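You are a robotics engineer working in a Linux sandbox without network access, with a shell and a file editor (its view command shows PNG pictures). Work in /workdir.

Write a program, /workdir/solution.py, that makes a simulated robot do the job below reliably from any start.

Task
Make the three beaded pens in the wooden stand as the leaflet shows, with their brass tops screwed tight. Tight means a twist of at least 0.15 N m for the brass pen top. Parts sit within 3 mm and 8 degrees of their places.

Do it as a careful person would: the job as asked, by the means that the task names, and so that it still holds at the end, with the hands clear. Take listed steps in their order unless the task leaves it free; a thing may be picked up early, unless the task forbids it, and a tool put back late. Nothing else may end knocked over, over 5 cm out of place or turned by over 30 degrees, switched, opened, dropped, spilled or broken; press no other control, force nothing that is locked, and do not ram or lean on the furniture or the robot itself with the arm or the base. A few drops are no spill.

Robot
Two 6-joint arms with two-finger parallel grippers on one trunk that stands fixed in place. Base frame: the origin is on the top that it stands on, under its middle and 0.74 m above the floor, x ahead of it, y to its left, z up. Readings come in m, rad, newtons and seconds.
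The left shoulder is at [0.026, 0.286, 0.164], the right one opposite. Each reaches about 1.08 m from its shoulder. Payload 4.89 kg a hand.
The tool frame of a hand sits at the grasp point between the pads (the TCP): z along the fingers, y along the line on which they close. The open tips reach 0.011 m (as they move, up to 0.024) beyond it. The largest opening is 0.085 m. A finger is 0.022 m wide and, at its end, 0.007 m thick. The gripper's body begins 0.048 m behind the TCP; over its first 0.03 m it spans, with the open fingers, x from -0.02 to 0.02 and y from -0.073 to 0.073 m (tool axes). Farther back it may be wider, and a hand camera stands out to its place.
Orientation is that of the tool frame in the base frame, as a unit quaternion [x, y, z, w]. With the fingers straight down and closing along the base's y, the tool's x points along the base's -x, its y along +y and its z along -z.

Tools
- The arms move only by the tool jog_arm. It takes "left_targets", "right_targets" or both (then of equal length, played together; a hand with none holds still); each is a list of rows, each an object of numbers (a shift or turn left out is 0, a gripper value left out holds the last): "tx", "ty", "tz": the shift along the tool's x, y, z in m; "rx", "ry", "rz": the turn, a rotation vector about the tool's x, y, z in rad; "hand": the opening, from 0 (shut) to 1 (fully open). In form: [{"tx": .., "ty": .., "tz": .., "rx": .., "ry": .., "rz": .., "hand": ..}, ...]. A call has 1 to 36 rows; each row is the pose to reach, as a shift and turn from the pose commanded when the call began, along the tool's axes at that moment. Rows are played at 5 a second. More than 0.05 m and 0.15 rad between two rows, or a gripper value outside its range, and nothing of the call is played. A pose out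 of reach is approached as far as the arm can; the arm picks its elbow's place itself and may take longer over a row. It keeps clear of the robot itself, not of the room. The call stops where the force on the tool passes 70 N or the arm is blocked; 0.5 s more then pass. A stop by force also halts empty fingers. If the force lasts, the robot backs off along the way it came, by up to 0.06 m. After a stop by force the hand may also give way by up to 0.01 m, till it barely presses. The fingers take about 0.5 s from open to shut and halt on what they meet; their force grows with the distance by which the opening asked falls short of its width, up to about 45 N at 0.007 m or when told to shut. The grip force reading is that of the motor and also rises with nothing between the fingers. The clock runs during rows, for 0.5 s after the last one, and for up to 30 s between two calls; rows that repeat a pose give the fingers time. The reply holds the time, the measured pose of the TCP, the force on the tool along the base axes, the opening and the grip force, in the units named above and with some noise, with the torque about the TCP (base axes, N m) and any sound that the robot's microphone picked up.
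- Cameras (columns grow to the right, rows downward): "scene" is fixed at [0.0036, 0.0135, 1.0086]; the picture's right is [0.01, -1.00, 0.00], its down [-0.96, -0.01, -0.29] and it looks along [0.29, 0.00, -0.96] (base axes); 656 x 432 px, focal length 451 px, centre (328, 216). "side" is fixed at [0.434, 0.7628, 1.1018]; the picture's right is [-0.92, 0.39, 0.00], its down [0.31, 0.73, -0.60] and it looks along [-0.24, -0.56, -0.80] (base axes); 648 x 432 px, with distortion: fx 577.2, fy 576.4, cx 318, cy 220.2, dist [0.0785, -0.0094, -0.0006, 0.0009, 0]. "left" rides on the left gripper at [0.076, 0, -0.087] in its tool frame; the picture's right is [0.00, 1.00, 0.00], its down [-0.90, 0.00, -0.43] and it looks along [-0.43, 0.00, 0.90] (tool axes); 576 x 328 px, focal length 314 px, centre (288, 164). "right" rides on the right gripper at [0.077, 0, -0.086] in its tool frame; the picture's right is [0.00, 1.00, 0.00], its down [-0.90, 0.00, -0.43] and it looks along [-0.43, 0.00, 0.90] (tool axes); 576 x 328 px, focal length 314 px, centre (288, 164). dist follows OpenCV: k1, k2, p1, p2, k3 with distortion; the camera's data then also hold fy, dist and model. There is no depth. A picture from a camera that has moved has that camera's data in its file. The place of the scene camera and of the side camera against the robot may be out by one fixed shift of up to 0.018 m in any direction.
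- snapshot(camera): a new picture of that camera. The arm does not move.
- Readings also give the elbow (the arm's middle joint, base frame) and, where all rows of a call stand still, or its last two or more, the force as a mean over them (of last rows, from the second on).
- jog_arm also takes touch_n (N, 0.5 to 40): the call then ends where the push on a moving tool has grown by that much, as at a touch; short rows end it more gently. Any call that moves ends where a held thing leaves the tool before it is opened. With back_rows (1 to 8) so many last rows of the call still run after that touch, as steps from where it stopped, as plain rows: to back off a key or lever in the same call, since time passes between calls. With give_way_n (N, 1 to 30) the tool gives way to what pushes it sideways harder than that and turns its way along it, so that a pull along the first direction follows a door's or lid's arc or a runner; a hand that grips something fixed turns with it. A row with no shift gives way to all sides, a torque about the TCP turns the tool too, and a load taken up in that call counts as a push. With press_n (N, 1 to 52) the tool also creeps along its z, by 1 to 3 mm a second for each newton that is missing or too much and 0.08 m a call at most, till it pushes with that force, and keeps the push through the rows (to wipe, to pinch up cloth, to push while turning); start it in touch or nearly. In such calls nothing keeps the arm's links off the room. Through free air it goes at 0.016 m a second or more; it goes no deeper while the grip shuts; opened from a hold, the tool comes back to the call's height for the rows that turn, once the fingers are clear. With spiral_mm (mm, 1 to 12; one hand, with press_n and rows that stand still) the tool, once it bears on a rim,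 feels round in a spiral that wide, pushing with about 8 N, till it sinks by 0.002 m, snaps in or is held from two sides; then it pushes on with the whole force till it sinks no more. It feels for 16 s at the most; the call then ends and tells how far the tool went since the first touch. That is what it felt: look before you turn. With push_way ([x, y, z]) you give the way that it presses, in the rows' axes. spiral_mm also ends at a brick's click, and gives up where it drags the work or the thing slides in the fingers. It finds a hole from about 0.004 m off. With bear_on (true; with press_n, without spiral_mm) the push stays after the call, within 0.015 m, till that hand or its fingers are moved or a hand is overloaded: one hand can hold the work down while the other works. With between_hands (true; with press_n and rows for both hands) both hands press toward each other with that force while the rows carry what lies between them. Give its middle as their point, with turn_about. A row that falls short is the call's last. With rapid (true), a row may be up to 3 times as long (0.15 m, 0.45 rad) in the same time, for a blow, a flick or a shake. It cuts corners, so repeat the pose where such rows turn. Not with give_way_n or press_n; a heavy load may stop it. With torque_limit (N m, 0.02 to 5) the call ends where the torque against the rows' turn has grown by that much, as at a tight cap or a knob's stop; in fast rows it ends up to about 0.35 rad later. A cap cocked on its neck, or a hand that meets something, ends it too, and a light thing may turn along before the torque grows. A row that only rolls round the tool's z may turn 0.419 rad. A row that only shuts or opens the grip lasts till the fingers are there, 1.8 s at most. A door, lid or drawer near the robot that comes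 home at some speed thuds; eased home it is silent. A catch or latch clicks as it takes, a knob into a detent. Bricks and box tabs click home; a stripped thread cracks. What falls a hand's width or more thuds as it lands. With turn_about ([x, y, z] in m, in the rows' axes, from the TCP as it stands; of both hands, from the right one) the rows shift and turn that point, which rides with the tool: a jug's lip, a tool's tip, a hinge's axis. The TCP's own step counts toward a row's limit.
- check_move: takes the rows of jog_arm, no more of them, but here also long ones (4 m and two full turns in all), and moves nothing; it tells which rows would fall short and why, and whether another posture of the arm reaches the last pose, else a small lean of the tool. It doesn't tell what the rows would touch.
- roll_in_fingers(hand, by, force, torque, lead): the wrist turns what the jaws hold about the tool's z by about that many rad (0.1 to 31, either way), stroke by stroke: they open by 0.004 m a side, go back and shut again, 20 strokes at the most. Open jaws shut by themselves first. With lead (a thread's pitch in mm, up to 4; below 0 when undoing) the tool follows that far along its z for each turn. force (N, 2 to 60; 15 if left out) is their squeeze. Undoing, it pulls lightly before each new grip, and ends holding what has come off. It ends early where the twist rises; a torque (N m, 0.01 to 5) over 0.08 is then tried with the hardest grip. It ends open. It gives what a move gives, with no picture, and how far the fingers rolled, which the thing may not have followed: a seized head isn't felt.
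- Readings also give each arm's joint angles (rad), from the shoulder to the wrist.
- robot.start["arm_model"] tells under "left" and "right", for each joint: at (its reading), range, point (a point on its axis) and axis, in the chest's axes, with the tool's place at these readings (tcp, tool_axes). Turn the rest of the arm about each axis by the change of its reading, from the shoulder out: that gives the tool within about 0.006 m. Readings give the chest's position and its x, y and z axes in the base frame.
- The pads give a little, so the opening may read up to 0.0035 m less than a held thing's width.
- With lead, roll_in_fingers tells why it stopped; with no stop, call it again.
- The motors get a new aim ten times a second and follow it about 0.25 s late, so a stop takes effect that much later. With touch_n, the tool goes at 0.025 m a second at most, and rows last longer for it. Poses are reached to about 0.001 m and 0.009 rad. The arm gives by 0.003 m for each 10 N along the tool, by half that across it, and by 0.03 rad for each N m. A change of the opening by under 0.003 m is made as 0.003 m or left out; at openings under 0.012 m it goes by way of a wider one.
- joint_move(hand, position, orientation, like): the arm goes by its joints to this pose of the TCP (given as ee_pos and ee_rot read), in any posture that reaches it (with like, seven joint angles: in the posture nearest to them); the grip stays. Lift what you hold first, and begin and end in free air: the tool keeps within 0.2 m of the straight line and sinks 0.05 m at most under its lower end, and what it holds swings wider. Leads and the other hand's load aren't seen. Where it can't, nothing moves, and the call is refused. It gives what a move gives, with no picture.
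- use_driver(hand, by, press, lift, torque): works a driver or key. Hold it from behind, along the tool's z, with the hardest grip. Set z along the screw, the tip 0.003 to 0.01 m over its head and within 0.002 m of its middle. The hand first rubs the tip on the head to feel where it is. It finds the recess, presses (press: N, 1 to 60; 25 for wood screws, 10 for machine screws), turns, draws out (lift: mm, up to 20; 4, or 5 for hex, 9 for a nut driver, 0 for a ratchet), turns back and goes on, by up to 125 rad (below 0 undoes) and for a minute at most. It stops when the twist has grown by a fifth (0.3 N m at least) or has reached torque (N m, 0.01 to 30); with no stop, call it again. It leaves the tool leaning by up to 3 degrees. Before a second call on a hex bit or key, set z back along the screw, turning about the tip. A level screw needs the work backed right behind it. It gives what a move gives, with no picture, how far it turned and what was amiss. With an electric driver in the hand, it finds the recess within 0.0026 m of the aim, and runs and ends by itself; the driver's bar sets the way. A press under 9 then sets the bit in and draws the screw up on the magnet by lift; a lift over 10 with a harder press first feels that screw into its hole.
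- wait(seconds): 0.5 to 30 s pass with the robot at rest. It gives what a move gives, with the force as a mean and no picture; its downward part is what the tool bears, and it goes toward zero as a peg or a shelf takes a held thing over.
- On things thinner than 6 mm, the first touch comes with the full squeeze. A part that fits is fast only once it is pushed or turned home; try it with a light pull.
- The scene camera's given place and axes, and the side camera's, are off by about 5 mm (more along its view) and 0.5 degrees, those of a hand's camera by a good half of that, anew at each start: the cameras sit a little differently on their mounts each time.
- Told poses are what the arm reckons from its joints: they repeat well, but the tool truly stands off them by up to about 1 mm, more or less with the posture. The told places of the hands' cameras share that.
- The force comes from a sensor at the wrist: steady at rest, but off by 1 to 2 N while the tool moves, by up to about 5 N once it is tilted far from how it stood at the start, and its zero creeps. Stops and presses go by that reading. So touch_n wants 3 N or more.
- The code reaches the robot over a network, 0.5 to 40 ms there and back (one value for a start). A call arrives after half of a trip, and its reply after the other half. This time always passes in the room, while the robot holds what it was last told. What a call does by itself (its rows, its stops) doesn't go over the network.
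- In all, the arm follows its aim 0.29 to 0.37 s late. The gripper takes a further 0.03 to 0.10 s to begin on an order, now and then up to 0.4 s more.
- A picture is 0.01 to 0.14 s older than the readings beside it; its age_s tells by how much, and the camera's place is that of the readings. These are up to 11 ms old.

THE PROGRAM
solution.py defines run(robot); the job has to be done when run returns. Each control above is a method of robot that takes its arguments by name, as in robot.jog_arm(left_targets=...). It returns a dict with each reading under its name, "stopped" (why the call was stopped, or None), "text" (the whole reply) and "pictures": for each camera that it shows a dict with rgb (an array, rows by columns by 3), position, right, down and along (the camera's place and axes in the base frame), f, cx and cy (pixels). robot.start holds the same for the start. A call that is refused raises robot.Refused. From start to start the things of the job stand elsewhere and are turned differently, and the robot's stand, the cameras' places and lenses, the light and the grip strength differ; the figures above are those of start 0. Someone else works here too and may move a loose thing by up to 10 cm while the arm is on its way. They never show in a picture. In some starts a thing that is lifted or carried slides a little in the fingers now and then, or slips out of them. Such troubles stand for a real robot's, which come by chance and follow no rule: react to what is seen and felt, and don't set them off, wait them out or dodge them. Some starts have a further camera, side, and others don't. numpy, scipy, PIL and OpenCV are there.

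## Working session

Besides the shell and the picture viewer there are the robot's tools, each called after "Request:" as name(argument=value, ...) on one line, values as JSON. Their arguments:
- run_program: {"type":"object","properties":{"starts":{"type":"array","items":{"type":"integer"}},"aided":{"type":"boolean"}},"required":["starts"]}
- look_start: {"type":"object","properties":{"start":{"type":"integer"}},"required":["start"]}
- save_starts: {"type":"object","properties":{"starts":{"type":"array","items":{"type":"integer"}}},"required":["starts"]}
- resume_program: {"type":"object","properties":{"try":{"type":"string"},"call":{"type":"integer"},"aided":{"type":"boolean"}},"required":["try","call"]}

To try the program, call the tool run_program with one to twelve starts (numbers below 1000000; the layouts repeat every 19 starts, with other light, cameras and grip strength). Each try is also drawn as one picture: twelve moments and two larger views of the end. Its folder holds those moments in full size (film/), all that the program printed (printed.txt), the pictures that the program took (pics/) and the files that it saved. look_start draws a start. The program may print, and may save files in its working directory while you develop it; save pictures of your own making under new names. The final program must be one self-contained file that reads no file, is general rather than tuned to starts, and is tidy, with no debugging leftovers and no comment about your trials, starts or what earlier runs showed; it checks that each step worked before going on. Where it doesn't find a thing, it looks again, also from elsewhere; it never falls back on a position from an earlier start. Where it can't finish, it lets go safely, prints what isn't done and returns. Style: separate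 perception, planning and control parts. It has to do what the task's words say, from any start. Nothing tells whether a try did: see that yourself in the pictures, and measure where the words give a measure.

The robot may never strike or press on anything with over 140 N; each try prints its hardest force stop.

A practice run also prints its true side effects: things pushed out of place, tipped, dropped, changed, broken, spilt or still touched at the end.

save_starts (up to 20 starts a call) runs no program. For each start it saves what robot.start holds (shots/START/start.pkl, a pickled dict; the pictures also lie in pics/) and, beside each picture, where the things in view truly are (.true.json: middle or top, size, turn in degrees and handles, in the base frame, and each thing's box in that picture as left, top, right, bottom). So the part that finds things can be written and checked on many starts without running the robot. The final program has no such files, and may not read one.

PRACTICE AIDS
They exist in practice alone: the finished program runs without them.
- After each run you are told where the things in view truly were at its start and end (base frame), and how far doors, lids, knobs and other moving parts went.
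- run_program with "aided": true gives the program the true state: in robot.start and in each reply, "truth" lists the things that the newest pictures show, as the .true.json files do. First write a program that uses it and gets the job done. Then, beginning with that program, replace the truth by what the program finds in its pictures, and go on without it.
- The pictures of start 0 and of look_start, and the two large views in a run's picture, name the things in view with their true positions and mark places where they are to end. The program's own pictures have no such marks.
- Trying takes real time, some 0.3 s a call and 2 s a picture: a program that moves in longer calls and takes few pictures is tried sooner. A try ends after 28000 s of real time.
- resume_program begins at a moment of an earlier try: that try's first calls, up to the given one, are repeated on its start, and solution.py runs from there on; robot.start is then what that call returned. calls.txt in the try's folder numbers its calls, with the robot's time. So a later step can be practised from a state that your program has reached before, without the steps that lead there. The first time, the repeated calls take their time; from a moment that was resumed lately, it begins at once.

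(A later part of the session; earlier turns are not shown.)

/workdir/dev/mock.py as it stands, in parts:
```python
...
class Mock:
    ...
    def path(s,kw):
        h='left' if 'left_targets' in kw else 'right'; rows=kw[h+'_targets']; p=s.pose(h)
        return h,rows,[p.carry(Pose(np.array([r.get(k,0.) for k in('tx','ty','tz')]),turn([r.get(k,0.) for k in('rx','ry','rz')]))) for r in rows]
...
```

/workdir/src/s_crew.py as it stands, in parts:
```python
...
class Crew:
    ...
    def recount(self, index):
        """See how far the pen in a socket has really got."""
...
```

```bash
cd /workdir; cat src/e_survey.py src/g_scene.py
```

```text
# =============================================================================
# Perception: finding things on the table
# =============================================================================

CELL = 0.002
GRID = np.stack(np.meshgrid(np.arange(-0.04, 0.70, CELL), np.arange(-0.66, 0.68, CELL), [0.0],
                            indexing="ij"), -1)[:, :, 0]


def from_above(view, image, height):
    """The image laid on the table's grid at a height, and where the view sees that grid."""
    uv = view.project(GRID + np.multiply.outer(height, UP))
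    return sample(image, uv), sample(view.free, uv) > 0.99


def merged(views, image_of, height):
    """The mean over the views of an image laid on the grid, and where any of them sees it."""
    total = weight = 0
    for view in views:
        values, seen = from_above(view, image_of(view), height)
        seen &= from_above(view, view.rgb.min(-1), height)[0] < 250
        total, weight = total + values * seen, weight + seen
    return (total / np.maximum(weight, 1)).astype(np.float32), (weight > 0).astype(np.float32)


def mean_under(kernel, values, seen):
    """The mean of what is seen under a kernel, and the share of the kernel that is seen."""
    kernel = (kernel / kernel.sum()).astype(np.float32)
    total, share = (cv2.filter2D(np.float32(a), -1, kernel, borderType=cv2.BORDER_CONSTANT)
                    for a in (values * seen, seen))
    return total / np.maximum(share, 0.01), share


def best_placing(values, seen, zones, yaws):
    """The pose on the table at which the map is highest in the first of two zones and lowest in the other.

    zones(x, y) marks the two in the thing's own axes. Returns the pose and the contrast.
    """
    values, seen = values[::2, ::2], seen[::2, ::2]
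    spots = np.stack(np.meshgrid(*[np.arange(-64, 65) * 2 * CELL] * 2, [0.0], indexing="ij"), -1)[:, :, 0]
    best = (ORIGIN, -np.inf)
    for yaw in yaws:
        local = spots @ turn_z(yaw)
        (inner, a), (outer, b) = (mean_under(zone, values, seen) for zone in zones(local[..., 0], local[..., 1]))
        contrast = (inner - outer) * np.sqrt(np.clip(2 * np.minimum(a, b), 0, 1))
        if contrast.max() > best[1]:
            best = (Pose(GRID[::2, ::2].reshape(-1, 3)[contrast.argmax()], turn_z(yaw)), contrast.max())
    return best


def rectangle_zones(half):
    def zones(x, y):
        beyond = np.maximum(np.abs(x) - half[0], np.abs(y) - half[1])
        return (beyond < 0) & (beyond > -0.04), (beyond > 0) & (beyond < 0.016)
    return zones


def slab_traces(views, half, colour):
    """What to look for of a box of one colour that lies on the table."""
    insides = [view.likeness(colour) for view in views]
    body = corners(half) + half[2] * UP
    return lambda pose: [Trace(view, *silhouette(view, pose, body, 6.0), inside)
                         for view, inside in zip(views, insides)]


def either_way(pose):
    return pose, Pose(pose.p, pose.R @ turn_z(np.pi))


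def nearer_way(pose, before):
    return min(either_way(pose), key=lambda way: length(turn_between(way.R, before.R)))


def leaflet_body(pose):
    return pose.carry(LEAFLET_SHEET).to_base(corners(LEAFLET_HALF))


def find_leaflet(views):
    """The pose of the middle of the leaflet's lower edge, with x pointing behind it; or None."""
    def zones(x, y):
        sheet = (x > 0) & (x < 0.024) & (np.abs(y) < LEAFLET_HALF[1])
        return sheet, (x > -0.016) & (x < 0.024) & (np.abs(y) < LEAFLET_HALF[1] + 0.04) & ~sheet

    def not_table(view):
        return 1 - view.likeness("table")

    pose, contrast = best_placing(*merged(views, not_table, 0.007), zones, np.radians(np.arange(-30, 31, 2)))
    if contrast < 0.25:
        return None
    body, insides = leaflet_body(ORIGIN), [not_table(view) for view in views]

    def traces(pose):
        return [Trace(view, *silhouette(view, pose, body, 6.0), inside) for view, inside in zip(views, insides)]

    return fit_outlines(traces, pose, freedom([0.01, 0.02, 0], [0, 0, 0.03]), (16, 8, 4, 3)).pose


def fit_board(views, guess):
    return fit_outlines(slab_traces(views, BOARD_HALF, "board"), guess,
                        freedom([0.005, 0.005, 0], [0, 0, 0.08]), (12, 8, 4, 3, 2))


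def find_boards(views):
    values, seen = merged(views, lambda view: view.likeness("board"), 2 * BOARD_HALF[2])
    boards = []
    for _ in range(2):
        pose, contrast = best_placing(values, seen, rectangle_zones(BOARD_HALF), np.radians(np.arange(-90, 90, 5)))
        if contrast > 0.4:
            boards.append(fit_board(views, pose).pose)
            values[(np.abs(pose.to_local(GRID)) < BOARD_HALF + 0.004).all(-1)] = 0
    return boards


def fit_stand(views, guess):
    """The stand's pose from its rings and its outline."""
    box = slab_traces(views, STAND_HALF - [0.0005, 0.0005, 0], "walnut")
    not_wood = [1 - view.likeness("walnut") for view in views]

    def traces(pose):
        return box(pose) + [Trace(view, *silhouette(view, pose, circle(RING_RADIUS, 0) + socket, 2.0), inside)
                            for view, inside in zip(views, not_wood) for socket in SOCKETS]

    return fit_outlines(traces, guess, freedom([0.005, 0.005, 0], [0, 0, 0.04]), (10, 5, 3, 2))


def find_stand(views, before):
    """The stand's pose, with its brass plate toward -y; or None. before is its last known pose, if any."""
    values, seen = merged(views, lambda view: view.likeness("walnut"), 2 * STAND_HALF[2])
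    pose, contrast = best_placing(values, seen, rectangle_zones(STAND_HALF), np.radians(np.arange(0, 180, 4)))
    fit = fit_stand(views, pose)
    strip = PLATE + np.outer(np.linspace(-0.026, 0.026, 14), [1, 0, 0])

    def plate_seen(pose):
        spots = pose.to_base(strip)
        wood = np.concatenate([sample(view.likeness("walnut"), view.project(spots))[view.shows(spots)]
                               for view in views])
        return 1 - wood.mean() if len(wood) else 0.5

    if contrast < 0.3 or fit.support < 0.35:
        return None
    if before is not None:
        return nearer_way(fit.pose, before)
    ways = sorted(either_way(fit.pose), key=plate_seen)
    return ways[1] if plate_seen(ways[1]) - plate_seen(ways[0]) > 0.25 else None


def disc_kernel(inner, outer):
    steps = np.arange(-int(outer / CELL), int(outer / CELL) + 1) * CELL
    radius = np.hypot(*np.meshgrid(steps, steps))
    return (radius >= inner) & (radius <= outer)


def peaks(score, height, least=0.12, count=6):
    """The highest tops of a map over the grid, as (score, upright pose at that height)."""
    places = GRID + np.multiply.outer(height, UP)
    cells = np.argwhere((score == ndimage.maximum_filter(score, 11)) & (score > least))
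    found = [(float(score[tuple(cell)]), upright_at(places[tuple(cell)])) for cell in cells]
    return likeliest_first(found)[:count]


def likeliest_first(leads):
    return sorted(leads, key=lambda lead: -lead[0])


def agreed(scores, seen):
    """The views' mean score, with the worst of three or more left out, since a thing may hide the place."""
    scores, seen = np.array(scores), np.array(seen)
    count = seen.sum(0)
    worst = np.where(count > 2, np.where(seen, scores, 1).min(0), 0)
    return ((scores * seen).sum(0) - worst) / (count - (count > 2) + 0.25)


def spot_parts(views, kind, floor):
    """Likely poses of a loose bead or top, taken to be upright, as (score, pose); floor is a height map."""
    radius, height = kind.shape.radius, floor * 1.3 + kind.shape.half
    scores, seen = [], []
    for view in views:
        values, visible = from_above(view, view.likeness(kind.colour), height)
        inner, share = mean_under(disc_kernel(0.4 * radius, 0.95 * radius), values, visible)
        outer, _ = mean_under(disc_kernel(1.25 * radius, 1.25 * radius + 0.005), values, visible)
        scores.append(inner - 1.3 * outer)
        seen.append(share > 0.7)
    return peaks(agreed(scores, seen), height)


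def spot_standing_pens(views, kind):
    """Likely poses of an upright pen, as (score, pose)."""
    scores, seen = [], []
    for view in views:
        likeness = view.likeness(kind.colour)
        levels, visible = zip(*(from_above(view, likeness, z) for z in np.linspace(0.045, 0.085, 5)))
        along = np.float32(np.sort(levels, 0)[:3].mean(0))
        scores.append(cv2.blur(along, (3, 3)) - mean_under(disc_kernel(0.009, 0.012), along, np.ones_like(along))[0])
        seen.append(np.all(visible, 0))
    return peaks(agreed(scores, seen), SEATED_PEN_HEIGHT)


def in_holders(leads, board):
    """The leads to standing pens that stand in the holders of a board with this pose."""
    holders = board.to_base(PEN_HOLDERS)
    return [(score, pose) for score, pose in leads if np.linalg.norm((holders - pose.p)[:, :2], axis=1).min() < 0.012]


def spot_lying_pens(views, kind):
    """The likeliest pose of a pen that lies, in a list of (score, pose); its ends may be the other way round."""
    def zones(x, y):
        along = np.abs(x) < 0.034
        return along & (np.abs(y) < 0.0045), along & (np.abs(y) > 0.012) & (np.abs(y) < 0.022)

    leads = []
    for height in (0.006, 0.016, 0.028):
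        values, seen = merged(views, lambda view: view.likeness(kind.colour), height)
        pose, contrast = best_placing(values, seen, zones, np.radians(np.arange(0, 180, 6)))
        if contrast > 0.2:
            leads.append((float(contrast), Pose(pose.p + height * UP, leaning(pose.R[:, 0]))))
    return likeliest_first(leads)[:1]


# =============================================================================
# Perception: what is known of the table
# =============================================================================

@dataclass(eq=False)
class Thing:
    kind: Kind
    pose: Pose

    @property
    def tilt(self):
        return angle_between(self.pose.R[:, 2], UP)

    @property
    def upright(self):
        return self.tilt < 0.42


@dataclass(eq=False)
class Load(Thing):
    """A thing in a hand, posed in the tool frame, and the error in placing it by its size in the picture."""
    size_error: np.ndarray = field(default_factory=lambda: np.zeros(3))


@dataclass(eq=False)
class Board:
    pose: Pose
    pegs: np.ndarray
    holders: np.ndarray


class Scene:
    """Where things were last seen.

    loose lists the parts that seem to lie about, the likelier first; stacks lists, for each
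    socket, the kinds of its pen and of what is on that.
    """

    def __init__(self):
        self.leaflet = self.stand = None
        self.boards, self.loose = [], []
        self.stacks = [[] for _ in RECIPE]

    def socket(self, index):
        return self.stand.to_base(SOCKETS[index])

    def above(self, index, height):
        """The place at a height over the table, straight above a socket."""
        return self.socket(index) * [1, 1, 0] + height * UP

    def wanted(self):
        """The kinds of the parts that are not in the stand yet, one entry a part."""
        return [kind for parts, stack in zip(RECIPE, self.stacks) for kind in parts[len(stack):]]

    def floor(self, points):
        """The height of the table or board under points."""
        height = np.zeros(np.shape(points)[:-1])
        for board in self.boards:
            over = (np.abs(board.pose.to_local(points)[..., :2]) < BOARD_HALF[:2] + 0.001).all(-1)
            height = np.where(over, 2 * BOARD_HALF[2], height)
        return height

    def brasswork(self):
        """The stand's rings and plate, each with a margin."""
        rings = [socket + circle(RING_RADIUS + 0.002, 0, 12) for socket in SOCKETS]
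        return [self.stand.to_base(body) for body in (*rings, PLATE + corners(PLATE_HALF + 0.002))]

    def mask(self, view):
        """Hide from a view what could be taken for a loose part."""
        view.hide(leaflet_body(self.leaflet))
        if self.stand is None:
            return
        view.hide(self.stand.to_base(corners(STAND_HALF + 0.001) + STAND_HALF[2] * UP))
        for index, stack in enumerate(self.stacks):
            if stack:
                view.hide(self.socket(index) + np.vstack([circle(0.008, 0, 8), circle(0.016, 0.12, 8)]))

    def spot(self, views, kind):
        """Likely poses of a loose part of a kind in masked views, as (score, pose)."""
        if kind.shape is not BARREL:
            return spot_parts(views, kind, self.floor(GRID))
        standing = in_holders(spot_standing_pens(views, kind), self.boards[0].pose)
        return likeliest_first(standing + [(0.5 * score, pose) for score, pose in spot_lying_pens(views, kind)])

    def respot(self, view, thing):
        """Correct the supposed place of a bead or top from a masked close view."""
        if thing.kind.shape is not BARREL:
            near = (pose for _, pose in self.spot([view], thing.kind) if length(pose.p - thing.pose.p) < 0.015)
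            thing.pose = next(near, thing.pose)

    def take_in(self, views):
        """Renew everything from views over the whole table."""
        self.leaflet = self.leaflet or find_leaflet(views)
        if self.leaflet is None:
            raise Trouble("the leaflet was not found")
        for view in views:
            view.hide(leaflet_body(self.leaflet))
        self.stand = find_stand(views, self.stand) or self.stand
        if self.stand is None:
            raise Trouble("the stand was not found")
        for view in views:
            self.mask(view)
        self._take_in_boards(views)
        wanted = self.wanted()
        self.loose = []
        for kind in dict.fromkeys(wanted):
            leads = self.spot(views, kind)
            least = 0.6 * min((score for score, _ in leads[:wanted.count(kind)]), default=0)
            self.loose += [Thing(kind, pose) for score, pose in leads if score > least]

    def _take_in_boards(self, views):
        found = find_boards(views)
        if self.boards:
            for pose in found:
                board = min(self.boards, key=lambda board: length(board.pose.p - pose.p))
                board.pose = nearer_way(pose, board.pose)
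            return
        if len(found) < 2:
            raise Trouble("the boards were not found")
        pens = [lead for kind, *_ in RECIPE for lead in spot_standing_pens(views, kind)]
        pen_board = max((way for pose in found for way in either_way(pose)),
                        key=lambda way: sum(score for score, _ in in_holders(pens, way)))
        bead_board = max(found, key=lambda pose: length(pose.p - pen_board.p))
        self.boards = [Board(pen_board, TOP_PEGS, PEN_HOLDERS), Board(bead_board, BEAD_PEGS, np.empty((0, 3)))]

    def confirm_stand(self, views):
        """Renew the stand's pose from close views."""
        fit = fit_stand(views, self.stand)
        if fit.support < 0.3:
            raise Trouble("the stand is no longer where it was")
        self.stand = fit.pose

    def forget(self, doubted):
        self.loose = [thing for thing in self.loose if not doubted(thing)]

    def refine_around(self, views, thing):
        """Renew the boards and parts next to a thing from close views of it."""
        only_one = self.wanted().count(thing.kind) == 1
        self.forget(lambda lead: lead is not thing and (only_one and lead.kind == thing.kind
                                                        or length((lead.pose.p - thing.pose.p)[:2]) < 0.013))
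        for board in self.boards:
            if length(board.pose.p - thing.pose.p) < 0.17:
                fit = fit_board(views, board.pose)
                if fit.support > 0.5 and fit.hits > 40:
                    board.pose = fit.pose
        for near in self.loose:
            if near is not thing and near.kind.shape is not BARREL and length(near.pose.p - thing.pose.p) < 0.05:
                fit = study_part(views, near.kind, near.pose.p)
                if fit.support > 0.6 and fit.hits > 25:
                    near.pose = fit.pose

    def settle(self, thing):
        """Set a thing on the surface that must bear it, which is surer than its seen height."""
        if thing.kind.shape is not BARREL:
            self._settle_part(thing)
        elif not thing.upright:
            ends = thing.pose.to_base(np.outer(PEN_PAINT, UP))
            lowest = self.floor(ends) + BARREL.radius
            ends[:, 2] = np.where(ends[:, 2] < lowest + 0.004, lowest, ends[:, 2])
            axis = unit(ends[1] - ends[0])
            thing.pose = Pose(ends[0] - PEN_PAINT[0] * axis, leaning(axis))

    def _settle_part(self, thing):
        shape, (p, R) = thing.kind.shape, thing.pose
        if thing.tilt < 0.06:
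            R = turn_z(bearing(R[:, 0]))
        pegs = np.vstack([board.pose.to_base(board.pegs) for board in self.boards])
        grounds = [float(self.floor(p))]
        if np.linalg.norm((pegs - p)[:, :2], axis=1).min() < 0.008:
            grounds = [COLLAR_HEIGHT]
        if thing.tilt >= 0.06:
            grounds += [0.0, float(self.floor(p))]
        sink = min((p[2] - shape.reach(R, -UP) - ground for ground in grounds), key=lambda gap: abs(gap - 0.0007))
        thing.pose = Pose(p - sink * UP * (abs(sink) < 0.004), R)
```

```bash
cd /workdir
cat src/f_close.py
```

```text
# =============================================================================
# Perception: close looks
# =============================================================================

BARE_STRETCH, BARE_ROD = (-0.005, PEN_SHOULDER - 0.018), PEN_SHOULDER + 0.008
PEN_LEANS = 0.02 * np.array([[0, -0.02, 0, 1, 0, 0], [0.02, 0, 0, 0, 1, 0]])
STEADY_SHIFTS, SLIDING_SHIFTS = (0.003, 0.0005, 0.0002), (0.002, 0.0005, 0.004)
PAD_MIDDLE = np.array([0.0, 0.0, 0.015])


def facing_ends(view, shape, pose):
    """The open ends of a part that a view looks into."""
    return [end for end in shape.open_ends if end * pose.R[:, 2] @ unit(view.camera.p - pose.p) > 0.25]


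def part_traces(views, kind, mouths=True):
    """What to look for of a bead or top: its outline and the mouths of its hole."""
    shape, insides = kind.shape, [view.likeness(kind.colour) for view in views]

    def traces(pose):
        found = [Trace(view, *silhouette(view, pose, shape.points), inside) for view, inside in zip(views, insides)]
        for view in views if mouths else ():
            for end in facing_ends(view, shape, pose):
                rim = circle(MOUTH_RADIUS, end * shape.half, shape.sides)
                found.append(Trace(view, *silhouette(view, pose, rim, 1.5), view.holes))
        return found

    return traces


def mouth_seen(views, shape, pose):
    """Whether a view shows a dark hole where a mouth of the part should be."""
    return any(sample(view.holes, view.project(pose.to_base(circle(0.0015, end * shape.half)))).mean() > 0.3
               for view in views for end in facing_ends(view, shape, pose))


def resting_attitudes(shape):
    """The ways in which a part may rest, to start a fit from."""
    ways = spins_of(shape)
    if len(shape.open_ends) == 1:
        ways.append(turn([np.pi, 0, 0]))
    for tilt in shape.lies_at:
        ways += [turn_z(yaw) @ turn([tilt, 0, 0]) for yaw in np.arange(12) * np.pi / 6]
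    return ways


def study_part(views, kind, place):
    """The best fit of a bead or top that lies near a place, in whatever attitude."""
    loose = freedom([0.005, 0.005, 0.003 if len(views) > 1 else 0.001])
    middle = fit_outlines(part_traces(views, kind, mouths=False), upright_at(place), loose, (14, 8, 4)).pose.p
    traces = part_traces(views, kind)
    ways = freedom([0.002, 0.002, 0.002 if len(views) > 1 else 0.001], [0.15, 0.15, 0.2])
    fits = [fit_outlines(traces, Pose(middle, R), ways, (5, 3, 2)) for R in resting_attitudes(kind.shape)]
    best = fit_outlines(traces, max(fits, key=merit_of).pose, ways, (3, 2, 2))
    if best.pose.R[2, 2] < 0 and len(kind.shape.open_ends) == 2:
        return best._replace(pose=Pose(best.pose.p, best.pose.R @ turn([np.pi, 0, 0])))
    return best


def side_trace(view, pose, radius, low, high, inside):
    """The two long edges of a cylinder on the axis of pose, between two heights on that axis."""
    across = unit(np.cross(UP, pose.to_local(view.camera.p)))
    ends = view.project(pose.to_base([low * UP, high * UP, low * UP + radius * across]))
    normal = unit(ends[1] - ends[0])[::-1] * [1, -1]
    normal *= np.sign(normal @ (ends[2] - ends[0]))
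    axis = np.outer(np.linspace(low, high, int(np.clip(length(ends[1] - ends[0]) / 2.5, 4, 24))), UP)
    return Trace(view, np.vstack([axis + radius * across, axis - radius * across]),
                 np.repeat([normal, -normal], len(axis), 0), inside)


def end_trace(view, pose, inside):
    """The arcs, facing a view, in which the paint on a pen's barrel ends."""
    facing = bearing(pose.to_local(view.camera.p))
    arc = BARREL.radius * np.array([heading(facing + angle) for angle in np.linspace(-0.8, 0.8, 8)])
    low, high = view.project(pose.to_base(np.outer(PEN_PAINT, UP)))
    return Trace(view, np.vstack([arc + height * UP for height in PEN_PAINT]),
                 np.repeat([unit(low - high), unit(high - low)], len(arc), 0), inside)


def paint_traces(views, kind, sides=True):
    """What to look for of the paint on a pen's barrel: its ends and its sides."""
    pairs = [(view, view.likeness(kind.colour)) for view in views]
    return lambda pose: ([end_trace(view, pose, inside) for view, inside in pairs]
                         + [side_trace(view, pose, BARREL.radius, *PEN_PAINT, inside) for view, inside in pairs if sides])


def fit_barrel(views, kind, guess, stretch, ways, reaches):
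    """Fit a stretch of a pen's barrel. Its glossy sides mirror what is near, so it is rated by its middle's colour."""
    likenesses = [view.likeness(kind.colour) for view in views]
    insides = [(likeness + cv2.dilate(likeness, np.ones((1, 7)))) / 2 for likeness in likenesses]

    def traces(pose):
        return [side_trace(view, pose, BARREL.radius, *stretch, inside) for view, inside in zip(views, insides)]

    pose = fit_outlines(traces, guess, ways, reaches).pose
    middle = pose.to_base(np.outer(np.linspace(*stretch, 16), UP))
    colour = np.concatenate([sample(likeness, view.project(middle))[view.shows(middle)]
                             for view, likeness in zip(views, likenesses)])
    return Fit(pose, float(colour.sum()), len(colour))


def fit_rod(views, guess, low, ways, reaches):
    """Fit a pen's rod from a height on the pen to its end."""
    return fit_outlines(lambda pose: [side_trace(view, pose, ROD_RADIUS, low, PEN_END - 0.001, view.streaks)
                                      for view in views], guess, ways, reaches)


def study_standing_pen(views, kind, guess):
    barrel = fit_barrel(views, kind, guess, BARE_STRETCH, freedom([0.006, 0.006, 0], [0.01, 0.01, 0]), (14, 8, 4, 2))
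    ways = np.vstack([freedom([0.0005, 0.0005, 0]), PEN_LEANS])
    rod = fit_rod(views, barrel.pose, BARE_ROD, ways, (5, 3, 2))
    return barrel._replace(pose=rod.pose, hits=barrel.hits * (1 + rod.support))


def rod_contrast(views, pose):
    """How clearly a thin line shows where the rod of a lying pen should be."""
    rod, contrasts = pose.to_base(np.outer(np.linspace(PEN_SHOULDER + 0.012, PEN_END - 0.004, 12), UP)), []
    strip = rod[:, None] + np.outer(np.linspace(-0.004, 0.004, 9), unit(np.cross(pose.R[:, 2], UP)))
    for view in views:
        colours = sample(view.rgb, view.project(strip))
        from_sides = [np.linalg.norm(colours[:, 3:6] - colours[:, [side]], axis=-1) for side in (0, -1)]
        contrasts += list(np.minimum(*from_sides).max(1)[view.shows(strip).all(1)])
    return (sum(contrasts) + 15.0) / (len(contrasts) + 1)


def study_lying_pen(views, kind, guess):
    ways = freedom([0.004, 0.004, 0.008], [0.1, 0.1, 0], guess.R)
    fit = max((fit_outlines(paint_traces(views, kind), guess.moved(shift * guess.R[:, 2]), ways, (20, 12, 6, 3, 2))
               for shift in (-0.016, -0.004, 0.008)), key=merit_of)
    reversed_pose = fit.pose.carry(Pose(sum(PEN_PAINT) * UP, turn([np.pi, 0, 0])))
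    return fit._replace(pose=max(fit.pose, reversed_pose, key=lambda pose: rod_contrast(views, pose)))


def study_loose(views, thing):
    """The best fit of a loose thing near its supposed pose."""
    if thing.kind.shape is not BARREL:
        return study_part(views, thing.kind, thing.pose.p)
    return (study_standing_pen if thing.upright else study_lying_pen)(views, thing.kind, thing.pose)


def shift_of(view, thing):
    """How far a thing stands from where it was seen before; None if it is gone."""
    kind, pose = thing.kind, thing.pose
    if kind.shape is BARREL and thing.upright:
        ways = freedom([0, 0.002, 0], axes=view.hand.R)
        fit = max(fit_rod([view], pose, BARE_ROD, ways, (8, 4, 2)),
                  fit_barrel([view], kind, pose, BARE_STRETCH, ways, (8, 4, 2)), key=support_of)
    else:
        traces = (paint_traces if kind.shape is BARREL else part_traces)([view], kind)
        fit = fit_outlines(traces, pose, freedom([0.002, 0.002, 0]), (8, 4, 2, 2))
    return fit.pose.p - pose.p if fit.support > 0.4 else None


def spins_of(shape):
    return [turn_z(spin) for spin in ((0, 0.35, 0.7) if shape is FACETED else (0,))]


def fit_held_part(views, held, shifts):
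    """Fit a bead or top between the fingers, which may be off by shifts along the tool's axes."""
    views, shape = [view.in_hand() for view in views], held.kind.shape
    ways = freedom(shifts, [0.1 if shape in (ROUND, DISC) else 0.02, 0.12, 0.2])
    return max((fit_outlines(part_traces(views, held.kind), Pose(held.pose.p, held.pose.R @ spin), ways,
                             (10, 5, 3, 2, 2)) for spin in spins_of(shape)), key=merit_of)


def fit_held_pen(view, held):
    """Fit a pen between the fingers, where it may have slid along the pads and swivelled."""
    views = [view.in_hand()]
    sides = fit_barrel(views, held.kind, held.pose, (PEN_POINT + 0.015, 0.02),
                       freedom([0, 0.0003, 0], [0.005, 0, 0], held.pose.R @ leaning(held.pose.R[1], np.eye(3)[1])),
                       (6, 3, 2))
    swivel = np.array([0, 0.06, 0])
    ways = np.vstack([freedom([0.001, 0, 0.003]), [*np.cross(swivel, held.pose.p - PAD_MIDDLE), *swivel]])
    ends = fit_outlines(paint_traces(views, held.kind, sides=False), sides.pose, ways, (14, 8, 4, 2))
    return sides._replace(pose=ends.pose) if ends.support > 0.3 else sides


def as_gripped(view, thing):
    """A thing as the fingers hold it that have just shut on it: midway, and straight if it has straight sides."""
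    p, R = view.hand.inverse().carry(thing.pose)
    if thing.kind.shape not in (ROUND, DISC):
        R = leaning(R[:, 2] * [1, 0, 1], R[:, 2]) @ R
    held = Load(thing.kind, Pose(p * [1, 0, 1], R))
    if thing.kind.shape is not BARREL:
        steady, by_size = (fit_held_part([view], held, shifts) for shifts in (STEADY_SHIFTS, SLIDING_SHIFTS))
        if steady.support > 0.5 and length(steady.pose.p - held.pose.p) < 0.002:
            held.pose, held.size_error = steady.pose, by_size.pose.p - steady.pose.p
    return held


def study_held(view, held):
    """The fit, in the tool frame, of a part between the fingers. If it has slid, its size tells how far off it is."""
    if held.kind.shape is BARREL:
        return fit_held_pen(view, held)
    fit = fit_held_part([view], held, STEADY_SHIFTS)
    if length(fit.pose.p - held.pose.p) < 0.0008:
        return fit
    fit = fit_held_part([view], held, SLIDING_SHIFTS)
    return fit._replace(pose=fit.pose.moved(-held.size_error))


def study_stacked(views, kind, place, depth_doubt=0.0005):
    """The fit of a bead or top that sits on a rod near a place."""
    ways = freedom([0.003, 0.003, depth_doubt], [0, 0, 0.3 * (kind.shape is FACETED)])
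    traces = part_traces(views, kind, mouths=False)
    return max((fit_outlines(traces, Pose(place, spin), ways, (10, 5, 3, 2)) for spin in spins_of(kind.shape)),
               key=merit_of)


def stack_height(beads):
    """The top of some beads on a pen, above the middle of its barrel."""
    return PEN_SHOULDER + sum(2 * kind.shape.half for kind in beads)


def study_seated(views, socket, kind, bare):
    """The fit of the barrel of a pen in the stand, where it may lean."""
    return fit_barrel(views, kind, upright_at([*socket[:2], SEATED_PEN_HEIGHT]),
                      BARE_STRETCH if bare else (-0.005, 0.014),
                      np.vstack([PEN_LEANS, freedom([0.0006, 0.0006, 0])]), (6, 3, 2))


def lean_toward(socket, point):
    """The attitude of a pen in a socket whose axis passes through a point."""
    return leaning(point - [*socket[:2], SEATED_PEN_HEIGHT - 0.02])


def study_last(views, socket, stack, depth_doubt=0.0005):
    """The fit of the last part of a stack, and the height on the pen at which its middle belongs."""
    fit = study_seated(views, socket, stack[0], len(stack) == 1)
    if len(stack) == 1:
        rod = fit_rod(views, fit.pose, BARE_ROD, freedom([0.001, 0.001, 0]), (5, 3, 2))
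        return max(fit, rod, key=support_of)._replace(pose=rod.pose), 0.0
    last = stack[-1].shape
    height = PEN_END - TOP_RESTS_BY + last.half if last is TOP else stack_height(stack[1:]) - last.half
    return study_stacked(views, stack[-1], fit.pose.to_base(height * UP), depth_doubt), height


def last_in_place(views, socket, stack):
    fit, _ = study_last(views, socket, stack, 0.003 if stack[-1].shape is TOP else 0.0005)
    return fit.support > 0.4 and fit.hits > 6


def study_rod(views, socket, stack):
    """The pose of a pen with its beads in the stand; None if it is not seen there."""
    fit, height = study_last(views, socket, stack)
    if fit.support < 0.3:
        return None
    if not height:
        return fit.pose
    R, low = lean_toward(socket, fit.pose.p), min(stack_height(stack[1:]) + 0.006, PEN_END - 0.005)
    return fit_rod(views, Pose(fit.pose.p - R @ (height * UP), R), low, freedom([0.0004, 0.0004, 0]), (2, 2)).pose


def study_top(views, socket, stack):
    """The pose of the top on a pen, with z along the pen; None if it is not seen there."""
    fit, _ = study_last(views, socket, stack, 0.003)
    return Pose(fit.pose.p, lean_toward(socket, fit.pose.p)) if fit.support > 0.45 and fit.hits > 20 else None


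def barrel_aside(view, kind, place):
    """How far a pen's barrel stands from a place, along the line on which the fingers close; or None."""
    fit = fit_barrel([view], kind, upright_at(place), (-0.012, 0.015),
                     freedom([0, 0.003, 0], [0.02, 0, 0], view.hand.R), (12, 6, 3, 2))
    return fit.pose.p - place if fit.support > 0.4 else None
```

```bash
cd /workdir; cat src/q_plan.py
```

```text
# =============================================================================
# Planning: grasps, looks and placings
# =============================================================================

YAWS = np.arange(24) * np.pi / 12
PEN_GRIP, LYING_PEN_GRIP = 0.049, 0.028
LOOK_OPENING = 0.040


def best_first(rated):
    """The options of (cost, option) pairs, the cheapest first."""
    return [option for _, option in sorted(rated, key=lambda pair: pair[0])]


def obstacles_of(scene, skip=(), ground=True):
    """What is in the way. skip lists things, and numbers of stacks, that the hand is to touch."""
    if scene.leaflet is None:
        return Obstacles(boxes=[(ORIGIN.moved([0.7, 0, 0]), np.array([0.42, 1.0, 0.275]))])
    found = Obstacles(boxes=[
        (scene.leaflet.carry(LEAFLET_SHEET).moved([0.012, 0, 0]), LEAFLET_HALF + [0.016, 0.008, 0.006]),
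        (scene.leaflet.moved([WALL_BEHIND_LEAFLET + 0.5, 0, 0]), np.array([0.5, 2.0, 2.0]))])
    if ground:
        found.boxes.append((ORIGIN.moved(-0.5 * UP), np.array([2.0, 2.0, 0.5])))
    if scene.stand is not None:
        found.boxes.append((scene.stand, STAND_HALF + [0.001, 0.001, 0.022]))
    for board in scene.boards:
        if ground or not any(isinstance(thing, Thing) and scene.floor(thing.pose.p) > 0 for thing in skip):
            found.boxes.append((board.pose, BOARD_HALF + [0.0005, 0.0005, 0.004]))
        for peg in board.pose.to_base(board.pegs):
            found.rods += [(peg, peg + (COLLAR_HEIGHT - 0.003) * UP, 0.0045), (peg, peg + PIN_HEIGHT * UP, 0.0015)]
        for holder in board.pose.to_base(board.holders):
            found.rods.append((holder, holder + (HOLDER_HEIGHT - 0.005) * UP, 0.0115))
    for thing in scene.loose:
        if thing not in skip:
            ends = (PEN_POINT, PEN_END) if thing.kind.shape is BARREL else (0, 0)
            found.rods.append((*thing.pose.to_base(np.outer(ends, UP)), thing.kind.shape.radius + 0.0015))
    for index, stack in enumerate(scene.stacks):
        if stack and index not in skip:
            foot = scene.above(index, SEATED_PEN_HEIGHT)
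            found.rods += [(foot, foot + (PEN_END + 0.007 * (BRASS_TOP in stack)) * UP, 0.009)]
            if len(stack) > 1:
                found.rods += [(foot + (PEN_SHOULDER + 0.01) * UP, foot + stack_height(stack[1:4]) * UP, 0.015)]
    return found


def load_balls(held):
    """Balls that cover a held thing, whose pose is given in the tool frame."""
    if held is None:
        return np.empty((0, 4))
    if held.kind.shape is BARREL:
        return ball_row(*held.pose.to_base(np.outer((PEN_POINT + 0.004, PEN_END), UP)), 0.006, 16)
    return np.array([[*held.pose.p, held.kind.shape.radius + 0.002]])


def parks(side):
    """Places for an idle hand, from the usual one to those farther out of the way."""
    return [Pose(np.array([x, y * side, z]), attitude(yaw * side))
            for x, y, z, yaw in ((0.34, 0.42, 0.36, 0.0), (0.20, 0.56, 0.40, 1.0),
                                 (0.46, 0.34, 0.42, 0.0), (0.42, 0.17, 0.58, 0.0), (0.40, 0.03, 0.60, -0.5))]


def survey_poses(side, round_):
    """Poses from which a hand's camera covers its half of the table; each round looks from elsewhere."""
    stations = (
        ((0.31, 0.38, 0.32, 1.57), (0.31, 0.20, 0.32, 1.57), (0.31, 0.02, 0.32, 1.57)),
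        ((0.34, 0.45, 0.33, 0.0), (0.34, 0.27, 0.33, 0.0), (0.34, 0.08, 0.33, 0.0),
         (0.26, 0.10, 0.33, -2.6), (0.30, 0.42, 0.33, -1.57)),
        ((0.44, 0.50, 0.36, 1.0), (0.40, 0.34, 0.33, -2.2), (0.36, 0.16, 0.33, -1.0),
         (0.22, 0.14, 0.30, 0.8), (0.33, 0.48, 0.30, 2.4)))
    return [Pose(np.array([x, y * side, z]), attitude(yaw * side))
            for x, y, z, yaw in stations[round_ % len(stations)]]


class Grasp(NamedTuple):
    """A tool pose that takes a thing, the opening to come with, and the way back from it to start from."""
    pose: Pose
    opening: float
    back: np.ndarray
    cost: float


def tool_at(centre, R, offset, beyond, width):
    """The tool pose with a part's centre between the pads: off their middle, and before their tips."""
    return Pose(centre - R @ [offset, 0, tip_reach(width) - beyond], R)


def upright_grasps(thing):
    shape, axis = thing.kind.shape, thing.pose.R[:, 2]
    lean = leaning(axis)
    if shape is BARREL:
        for yaw in YAWS:
            yield Grasp(Pose(thing.pose.to_base(PEN_GRIP * UP), lean @ attitude(yaw)), 0.026, 0.085 * axis, 0.0)
        return
    for spin, pitch in itertools.product(YAWS, (0, 0.3, -0.3, 0.52, -0.52)):
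        R = lean @ attitude(bearing(thing.pose.R[:, 0]) + spin, pitch)
        wide_way = shape is FACETED and np.cos(6 * spin) > -0.9
        for offset, beyond in itertools.product((0, 0.003, -0.003, 0.0055, -0.0055), (0.0065, 0.005, 0.0032)):
            pose = tool_at(thing.pose.p, R, offset, beyond, shape.width)
            cost = 6 * abs(pitch) + 200 * abs(offset) + 200 * (0.0065 - beyond) + 1.5 * wide_way
            yield Grasp(pose, 2 * shape.radius + 0.008, 0.04 * axis, cost)
            yield Grasp(pose, 2 * shape.radius + 0.0045, 0.04 * axis, cost + 0.5)


def set_down_pitch(held):
    """The pitch at which a held part is best set down, and what that costs.

    A bead or top is stood up if the wrist can swing it far enough. Otherwise it is laid on its side, as a pen is.
    """
    shape, options = held.kind.shape, []
    for pitch in np.radians(np.arange(-45, 46, 5)):
        R = attitude(0, pitch)
        tilt = angle_between(R @ held.pose.R[:, 2], UP)
        if len(shape.open_ends) == 2:
            tilt = min(tilt, np.pi - tilt)
        lowest = (R @ held.pose.p)[2] - shape.reach(R @ held.pose.R, -UP)
        drop = max(lowest - (tip_corners(shape.width) @ R.T)[:, 2].min() + 0.0005, 0)
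        stands = tilt < 0.45 and shape is not BARREL
        miss = (tilt / 0.2) ** 2 if stands else 25 + ((tilt - 1.55) / 0.25) ** 2
        options.append((miss + (drop / 0.003) ** 2, pitch))
    cost, pitch = min(options)
    return pitch, cost


def righting_grasps(thing):
    """Grasps of a bead or top that does not stand, from which a swing of the wrist sets it up."""
    shape, axis = thing.kind.shape, thing.pose.R[:, 2]
    yaws = bearing(axis) + np.array([0, np.pi]) if np.sin(thing.tilt) > 0.25 else YAWS[::2]
    for yaw, pitch, offset, beyond in itertools.product(
            yaws, np.radians(np.arange(-45, 46, 9)), (0, 0.003, -0.003, 0.006, -0.006), (0.005, 0.0035)):
        pose = tool_at(thing.pose.p, attitude(yaw, pitch), offset, beyond, shape.width)
        _, cost = set_down_pitch(Thing(thing.kind, pose.inverse().carry(thing.pose)))
        yield Grasp(pose, shape.width + 0.008, 0.04 * UP, 0.3 * cost + 60 * abs(offset) + 200 * (0.005 - beyond))


def points_away(pen_axis, hand_axis):
    """Whether a pen points far enough along the fingers to be stood in a socket."""
    return angle_between(-pen_axis, hand_axis) < 1.0


def lying_pen_grasps(thing):
    """Grasps of a pen that lies: best slanting toward its point, or else such as serve to move it."""
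    axis = thing.pose.R[:, 2]
    for height, flip, pitch, bite in itertools.product(
            (LYING_PEN_GRIP, 0.02, 0.01, 0, -0.012), (0, np.pi), np.radians([-45, -36, -18, 0]), (0.0032, 0.006)):
        R = attitude(bearing(axis) + flip, pitch)
        offset = (PAD_HALF_WIDTH + bite * np.sin(pitch)) * np.sign(pitch)
        pose = tool_at(thing.pose.to_base(height * UP), R, offset, bite * np.cos(pitch), BARREL.width)
        placeable = points_away(axis, R[:, 2]) and not flip
        if height >= 0.02 or not placeable:
            cost = 50 * (LYING_PEN_GRIP - height) - pitch / 2 if placeable else 8 + 50 * abs(height) - pitch
            yield Grasp(pose, 0.018, 0.04 * UP, cost + 300 * (0.006 - bite))


def clear_grasps(scene, thing):
    """For each attitude of the hand, the best grasp of a thing that leaves room for the fingers."""
    fallen_grasps = lying_pen_grasps if thing.kind.shape is BARREL else righting_grasps
    grasps = list(upright_grasps(thing) if thing.upright else fallen_grasps(thing))
    everything, beside = (obstacles_of(scene, [thing], ground).around(thing.pose.p, 0.2) for ground in (True, False))
    kept = []
    for opening in {grasp.opening for grasp in grasps}:
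        group = [grasp for grasp in grasps if grasp.opening == opening]
        shut = hand_balls(thing.kind.shape.width)
        balls = carried(np.vstack([hand_balls(opening), shut[shut[:, 2] > 0.01]]), [grasp.pose for grasp in group])
        for grasp, hard, soft in zip(group, everything.gaps(balls).min(1), beside.gaps(balls).min(1)):
            if hard > 0.0004:
                crowding = 2 * np.exp(-soft / 0.002) + 0.5 * np.exp(-soft / 0.012)
                kept.append(grasp._replace(cost=grasp.cost + crowding))
    worst_first = sorted(kept, key=lambda grasp: -grasp.cost)
    return list({grasp.pose.R.tobytes(): grasp for grasp in worst_first}.values())


class Reach(NamedTuple):
    """A grasp, the hand that makes it, and where the other hand waits."""
    hand: str
    park: Pose
    grasp: Grasp

    def resembles(self, reach):
        return (self.hand == reach.hand and length(self.park.p - reach.park.p) < 0.01
                and length(turn_between(self.grasp.pose.R, reach.grasp.pose.R)) < 0.29)


def tightness(gap):
    """The cost of a small gap within the robot, where the arm may refuse to go."""
    return 2 * np.exp((0.018 - np.maximum(gap, 0)) / 0.008)


def rooms(arms, hand, state, obstacles):
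    """For each park of the other hand, that park and the room that it leaves."""
    return [(park, Room(arms, hand, state, HandState(park, LOOK_OPENING), obstacles))
            for park in parks(arms[other(hand)].side)]


def reaches(arms, scene, thing, present):
    """Ways to take a thing, the best first; present holds the hands' poses."""
    grasps, obstacles, rated = clear_grasps(scene, thing), obstacles_of(scene, [thing]), []
    poses = [pose for grasp in grasps for pose in (grasp.pose, grasp.pose.moved(grasp.back))]
    for hand in HANDS if grasps else ():
        q = arms[hand].joints([present[hand], *poses[::2]])
        effort = 0.04 * np.abs(q[1:, 5] - q[0, 5]) + np.maximum(-arms[hand].side * thing.pose.p[1], 0)
        for rank, (park, room) in enumerate(rooms(arms, hand, HandState(ORIGIN, thing.kind.shape.width), obstacles)):
            things, robot = (gap.reshape(-1, 2).min(1) for gap in room.gaps(poses))
            costs = effort + 0.2 * rank + tightness(robot)
            rated += [(grasps[k].cost + costs[k], Reach(hand, park, grasps[k]))
                      for k in np.flatnonzero((things > 0) & (robot > Room.ROBOT_MARGIN))]
    return best_first(rated)


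def look_poses(room, place, near, taken=()):
    """Tool poses that show a place from close by and from another side than the tool poses taken, the best first."""
    def side_of(pose):
        return unit((pose.to_base(CAMERA_PLACE) - place)[:2])

    poses = [Pose(place + rise * UP + ahead * heading(yaw), attitude(yaw))
             for rise in (0.052, 0.09, 0.14, 0.2) for ahead in (0.0, 0.04, -0.04) for yaw in YAWS]
    things, robot = room.gaps(poses)
    free = (things > Room.TRAVEL_MARGIN) & (robot > Room.ROBOT_MARGIN)
    poses, rated = list(itertools.compress(poses, free)), []
    if not poses:
        return []
    rolls = room.arm.joints([near, *poses])[:, 5]
    for pose, roll, gap, sight in zip(poses, rolls[1:], robot[free], room.sights(poses, place)):
        apart = min((angle_between(side_of(pose), side_of(before)) for before in taken), default=np.pi)
        away, slant = pose.p - place, angle_between(pose.to_base(CAMERA_PLACE) - place, UP)
        if sight > 0.003:
            rated.append((10 * away[2] + 12 * length(away[:2]) + 6 * max(0.4 - slant, 0) + 0.1 * abs(roll - rolls[0])
                          + 3 * max(1 - apart, 0) + tightness(gap) + 3 * max(1 - sight / 0.015, 0), pose))
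    return best_first(rated)


def aligned(held, place, axis, yaw):
    """The tool pose that puts a held thing's middle at a place, with its axis along axis."""
    R = leaning(axis) @ attitude(yaw) @ leaning(-UP, held.pose.R[:, 2])
    return Pose(place - R @ held.pose.p, R)


def placing_yaws(room, held, place, rise, near):
    """The yaws at which a held thing can be brought straight down to a place, the best first."""
    poses = [aligned(held, place + height * UP, UP, yaw) for yaw in YAWS for height in np.linspace(0, rise, 4)]
    things, robot = (gap.reshape(-1, 4).min(1) for gap in room.gaps(poses))
    rolls = room.arm.joints([near, *poses[::4]])[:, 5]
    costs = np.exp(-things / 0.006) + 0.05 * np.abs(rolls[1:] - rolls[0]) + tightness(robot)
    return [YAWS[k] for k in np.argsort(costs) if things[k] > 0.003 and robot[k] > Room.ROBOT_MARGIN]


def set_down_poses(room, held, spot, foresight):
    """Tool poses that set a held part on a spot of the table, the roomiest first.

    With foresight, the hand must also have room to take the part again, slanting toward its foot.
    """
    shape, (pitch, _) = held.kind.shape, set_down_pitch(held)
    outline = np.vstack([tip_corners(shape.width), held.pose.to_base(shape.points)])
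    height = -(outline @ attitude(0, pitch).T)[:, 2].min()
    poses = [Pose(spot - R @ held.pose.p, R).at_height(height) for R in (attitude(yaw, pitch) for yaw in YAWS)]
    passed = [pose.moved(rise * UP) for rise in (0.012, 0.05) for pose in poses]
    for part in (pose.carry(held.pose) for pose in poses) if foresight else ():
        grip = part.to_base(LYING_PEN_GRIP * UP * (shape is BARREL)) + 0.02 * UP
        passed.append(tool_at(grip, attitude(bearing(part.R[:, 2]), -np.pi / 4), 0.0, 0.0, shape.width))
    things, robot = (gap.reshape(-1, len(YAWS)).min(0) for gap in room.gaps(passed))
    return [poses[k] for k in np.argsort(-np.minimum(robot, 0.05) - things)
            if things[k] > 0.008 and robot[k] > 2 * Room.ROBOT_MARGIN]


def free_spots(scene, near):
    """Open places on the table within easy reach; first come those that are roomy and near to a place."""
    spots = np.array(list(itertools.product(np.arange(0.22, 0.46, 0.02), np.arange(-0.42, 0.43, 0.02), [0])))
    room = obstacles_of(scene, ground=False).gaps(spots @ np.eye(3, 4) + [0, 0, 0.008, 0.04])
    return best_first((length(spot - near) - 5 * gap, spot) for spot, gap in zip(spots, room) if gap > 0)


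class Teamwork(NamedTuple):
    """One hand's hold on a pen's barrel, and the yaws between which the other can turn its top."""
    holder: str
    hold: Pose
    yaws: tuple


HOLD_HEIGHT, HOLD_OPENING, HOLD_RUN_UP = 0.064, 0.028, 0.05
SCREW_OPENING = TOP.width + 0.009


def screw_pose(centre, axis, yaw):
    return tool_at(centre, leaning(axis) @ attitude(yaw), 0.0, 0.0065, TOP.width)


def turning_range(room, centre, axis):
    """The widest run of yaws, high to low, through which a hand can turn a top."""
    yaws = np.arange(-2 * np.pi, 2 * np.pi, np.pi / 12)
    poses = [screw_pose(centre, axis, yaw) for yaw in yaws[:24]]
    things, robot = room.gaps(poses + [pose.moved(0.04 * UP) for pose in poses])
    free = np.tile(((things > 0.004) & (robot > Room.ROBOT_MARGIN)).reshape(2, -1).all(0), 2)
    roll = np.tile(room.arm.joints(poses)[:, 5], 2)
    best, first = (0.0, 0.0), 0
    for k in range(len(yaws)):
        if not free[k]:
            first = k + 1
        elif k and abs(roll[k] - roll[k - 1]) > 1:
            first = k
        elif k > first and yaws[k] - yaws[first] > best[0] - best[1]:
            best = (yaws[k], yaws[first])
    return best


def teamworks(arms, scene, index):
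    """Ways to hold the pen in a socket and to turn its top, the best first."""
    obstacles = obstacles_of(scene, [index])
    barrel, top = scene.above(index, HOLD_HEIGHT), scene.above(index, ROD_END_HEIGHT + 0.005)
    rated = []
    for holder, pitch, yaw in itertools.product(HANDS, np.radians([55, 48, 62]), YAWS):
        turner = other(holder)
        hold = tool_at(barrel, attitude(yaw, pitch), 0.0, 0.0105, BARREL.width)
        away = HandState(parks(arms[turner].side)[0], SCREW_OPENING)
        room = Room(arms, holder, HandState(hold, HOLD_OPENING), away, obstacles)
        gap = room.clearance(line(hold, hold.moved(-HOLD_RUN_UP * hold.R[:, 2]), 0.025))
        if gap < 0.002:
            continue
        high, low = turning_range(Room(arms, turner, away, HandState(hold, BARREL.width), obstacles), top, UP)
        if high - low > 1.2:
            cost = 4 / (high - low) + 2 * np.exp(-gap / 0.004) + 2 * abs(pitch - np.radians(55))
            rated.append((cost, Teamwork(holder, hold, (high, low))))
    return best_first(rated)
```

```bash
cd /workdir; cat dev/rec.py | head -40; cat dev/C; python3 - <<'E'
import pickle,sys
sys.path.insert(0,'dev')
def load(run):
    f=open(f'runs/{run}/rec.pkl','rb'); out=[]
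    while True:
        try: out.append(pickle.load(f))
        except EOFError: break
    return out
R=load('025_start8'); print(len(R), type(R[5]), [type(x) for x in R[5]] if isinstance(R[5],(list,tuple)) else R[5].keys())
E
```

```text
# ---- dev recorder ----
import pickle as _pk, time as _tm, traceback as _tb
_L=open('log.txt','w')
def log(*a):
    print(*a,file=_L); _L.flush()
class _Rec:
    def __init__(s,r):
        s._r=r; s.Refused=r.Refused; s.start=dict(r.start); s.f=open('rec.pkl','wb'); s.n=0; s.truth=None
        s._save('start',{},s.start)
    def _save(s,name,kw,rep):
        d=dict(rep)
        if d.get('truth'): s.truth=d['truth']
        s.t=d.get('time',getattr(s,'t',0))
        d['pictures']={c:{**p,'rgb':cv2.imencode('.png',p['rgb'])[1]} for c,p in rep.get('pictures',{}).items() if name!='start'}
        _pk.dump((name,kw,d),s.f); s.f.flush()
    def __getattr__(s,name):
        fn=getattr(s._r,name)
        def call(**kw):
            s.n+=1
            try: rep=fn(**kw)
            except s.Refused as e:
                _pk.dump((name,kw,str(e)),s.f); log('REFUSED',name,e); raise
            s._save(name,kw,rep); return rep
        return call
#!/usr/bin/env python3
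import sys,glob,re; sys.path.insert(0,'/workdir/dev')
from rp import *
r=records(glob.glob('/workdir/runs/'+sys.argv[1])[0]); a,b=map(int,sys.argv[2:4])
for i in range(a,min(b+1,len(r))):
    n,kw,rep=r[i]
    k={x:(y if 'targets' not in x else '%d rows last %s'%(len(y),{p:round(q,4) for p,q in y[-1].items() if abs(q)>5e-5})) for x,y in kw.items()}
    print('#%d'%i,n,k)
    if isinstance(rep,str): print('   REFUSED',rep); continue
    h='left' if 'left_targets' in kw else 'right'
    if n=='jog_arm': print('   t',rep['time'],rep[h+'_ee_pos'],'F',rep[h+'_contact_force'],'T',rep[h+'_torque'],'o',rep[h+'_opening'])
    if n!='snapshot':
        t=[l for l in rep['text'].split('\n') if not re.match(r'(time|left_|right_|chest |\w+ joints allow)',l) and l.strip()]
        if t: print('   ',' | '.join(t)[:420])
762 <class 'tuple'> [<class 'str'>, <class 'dict'>, <class 'dict'>]
```

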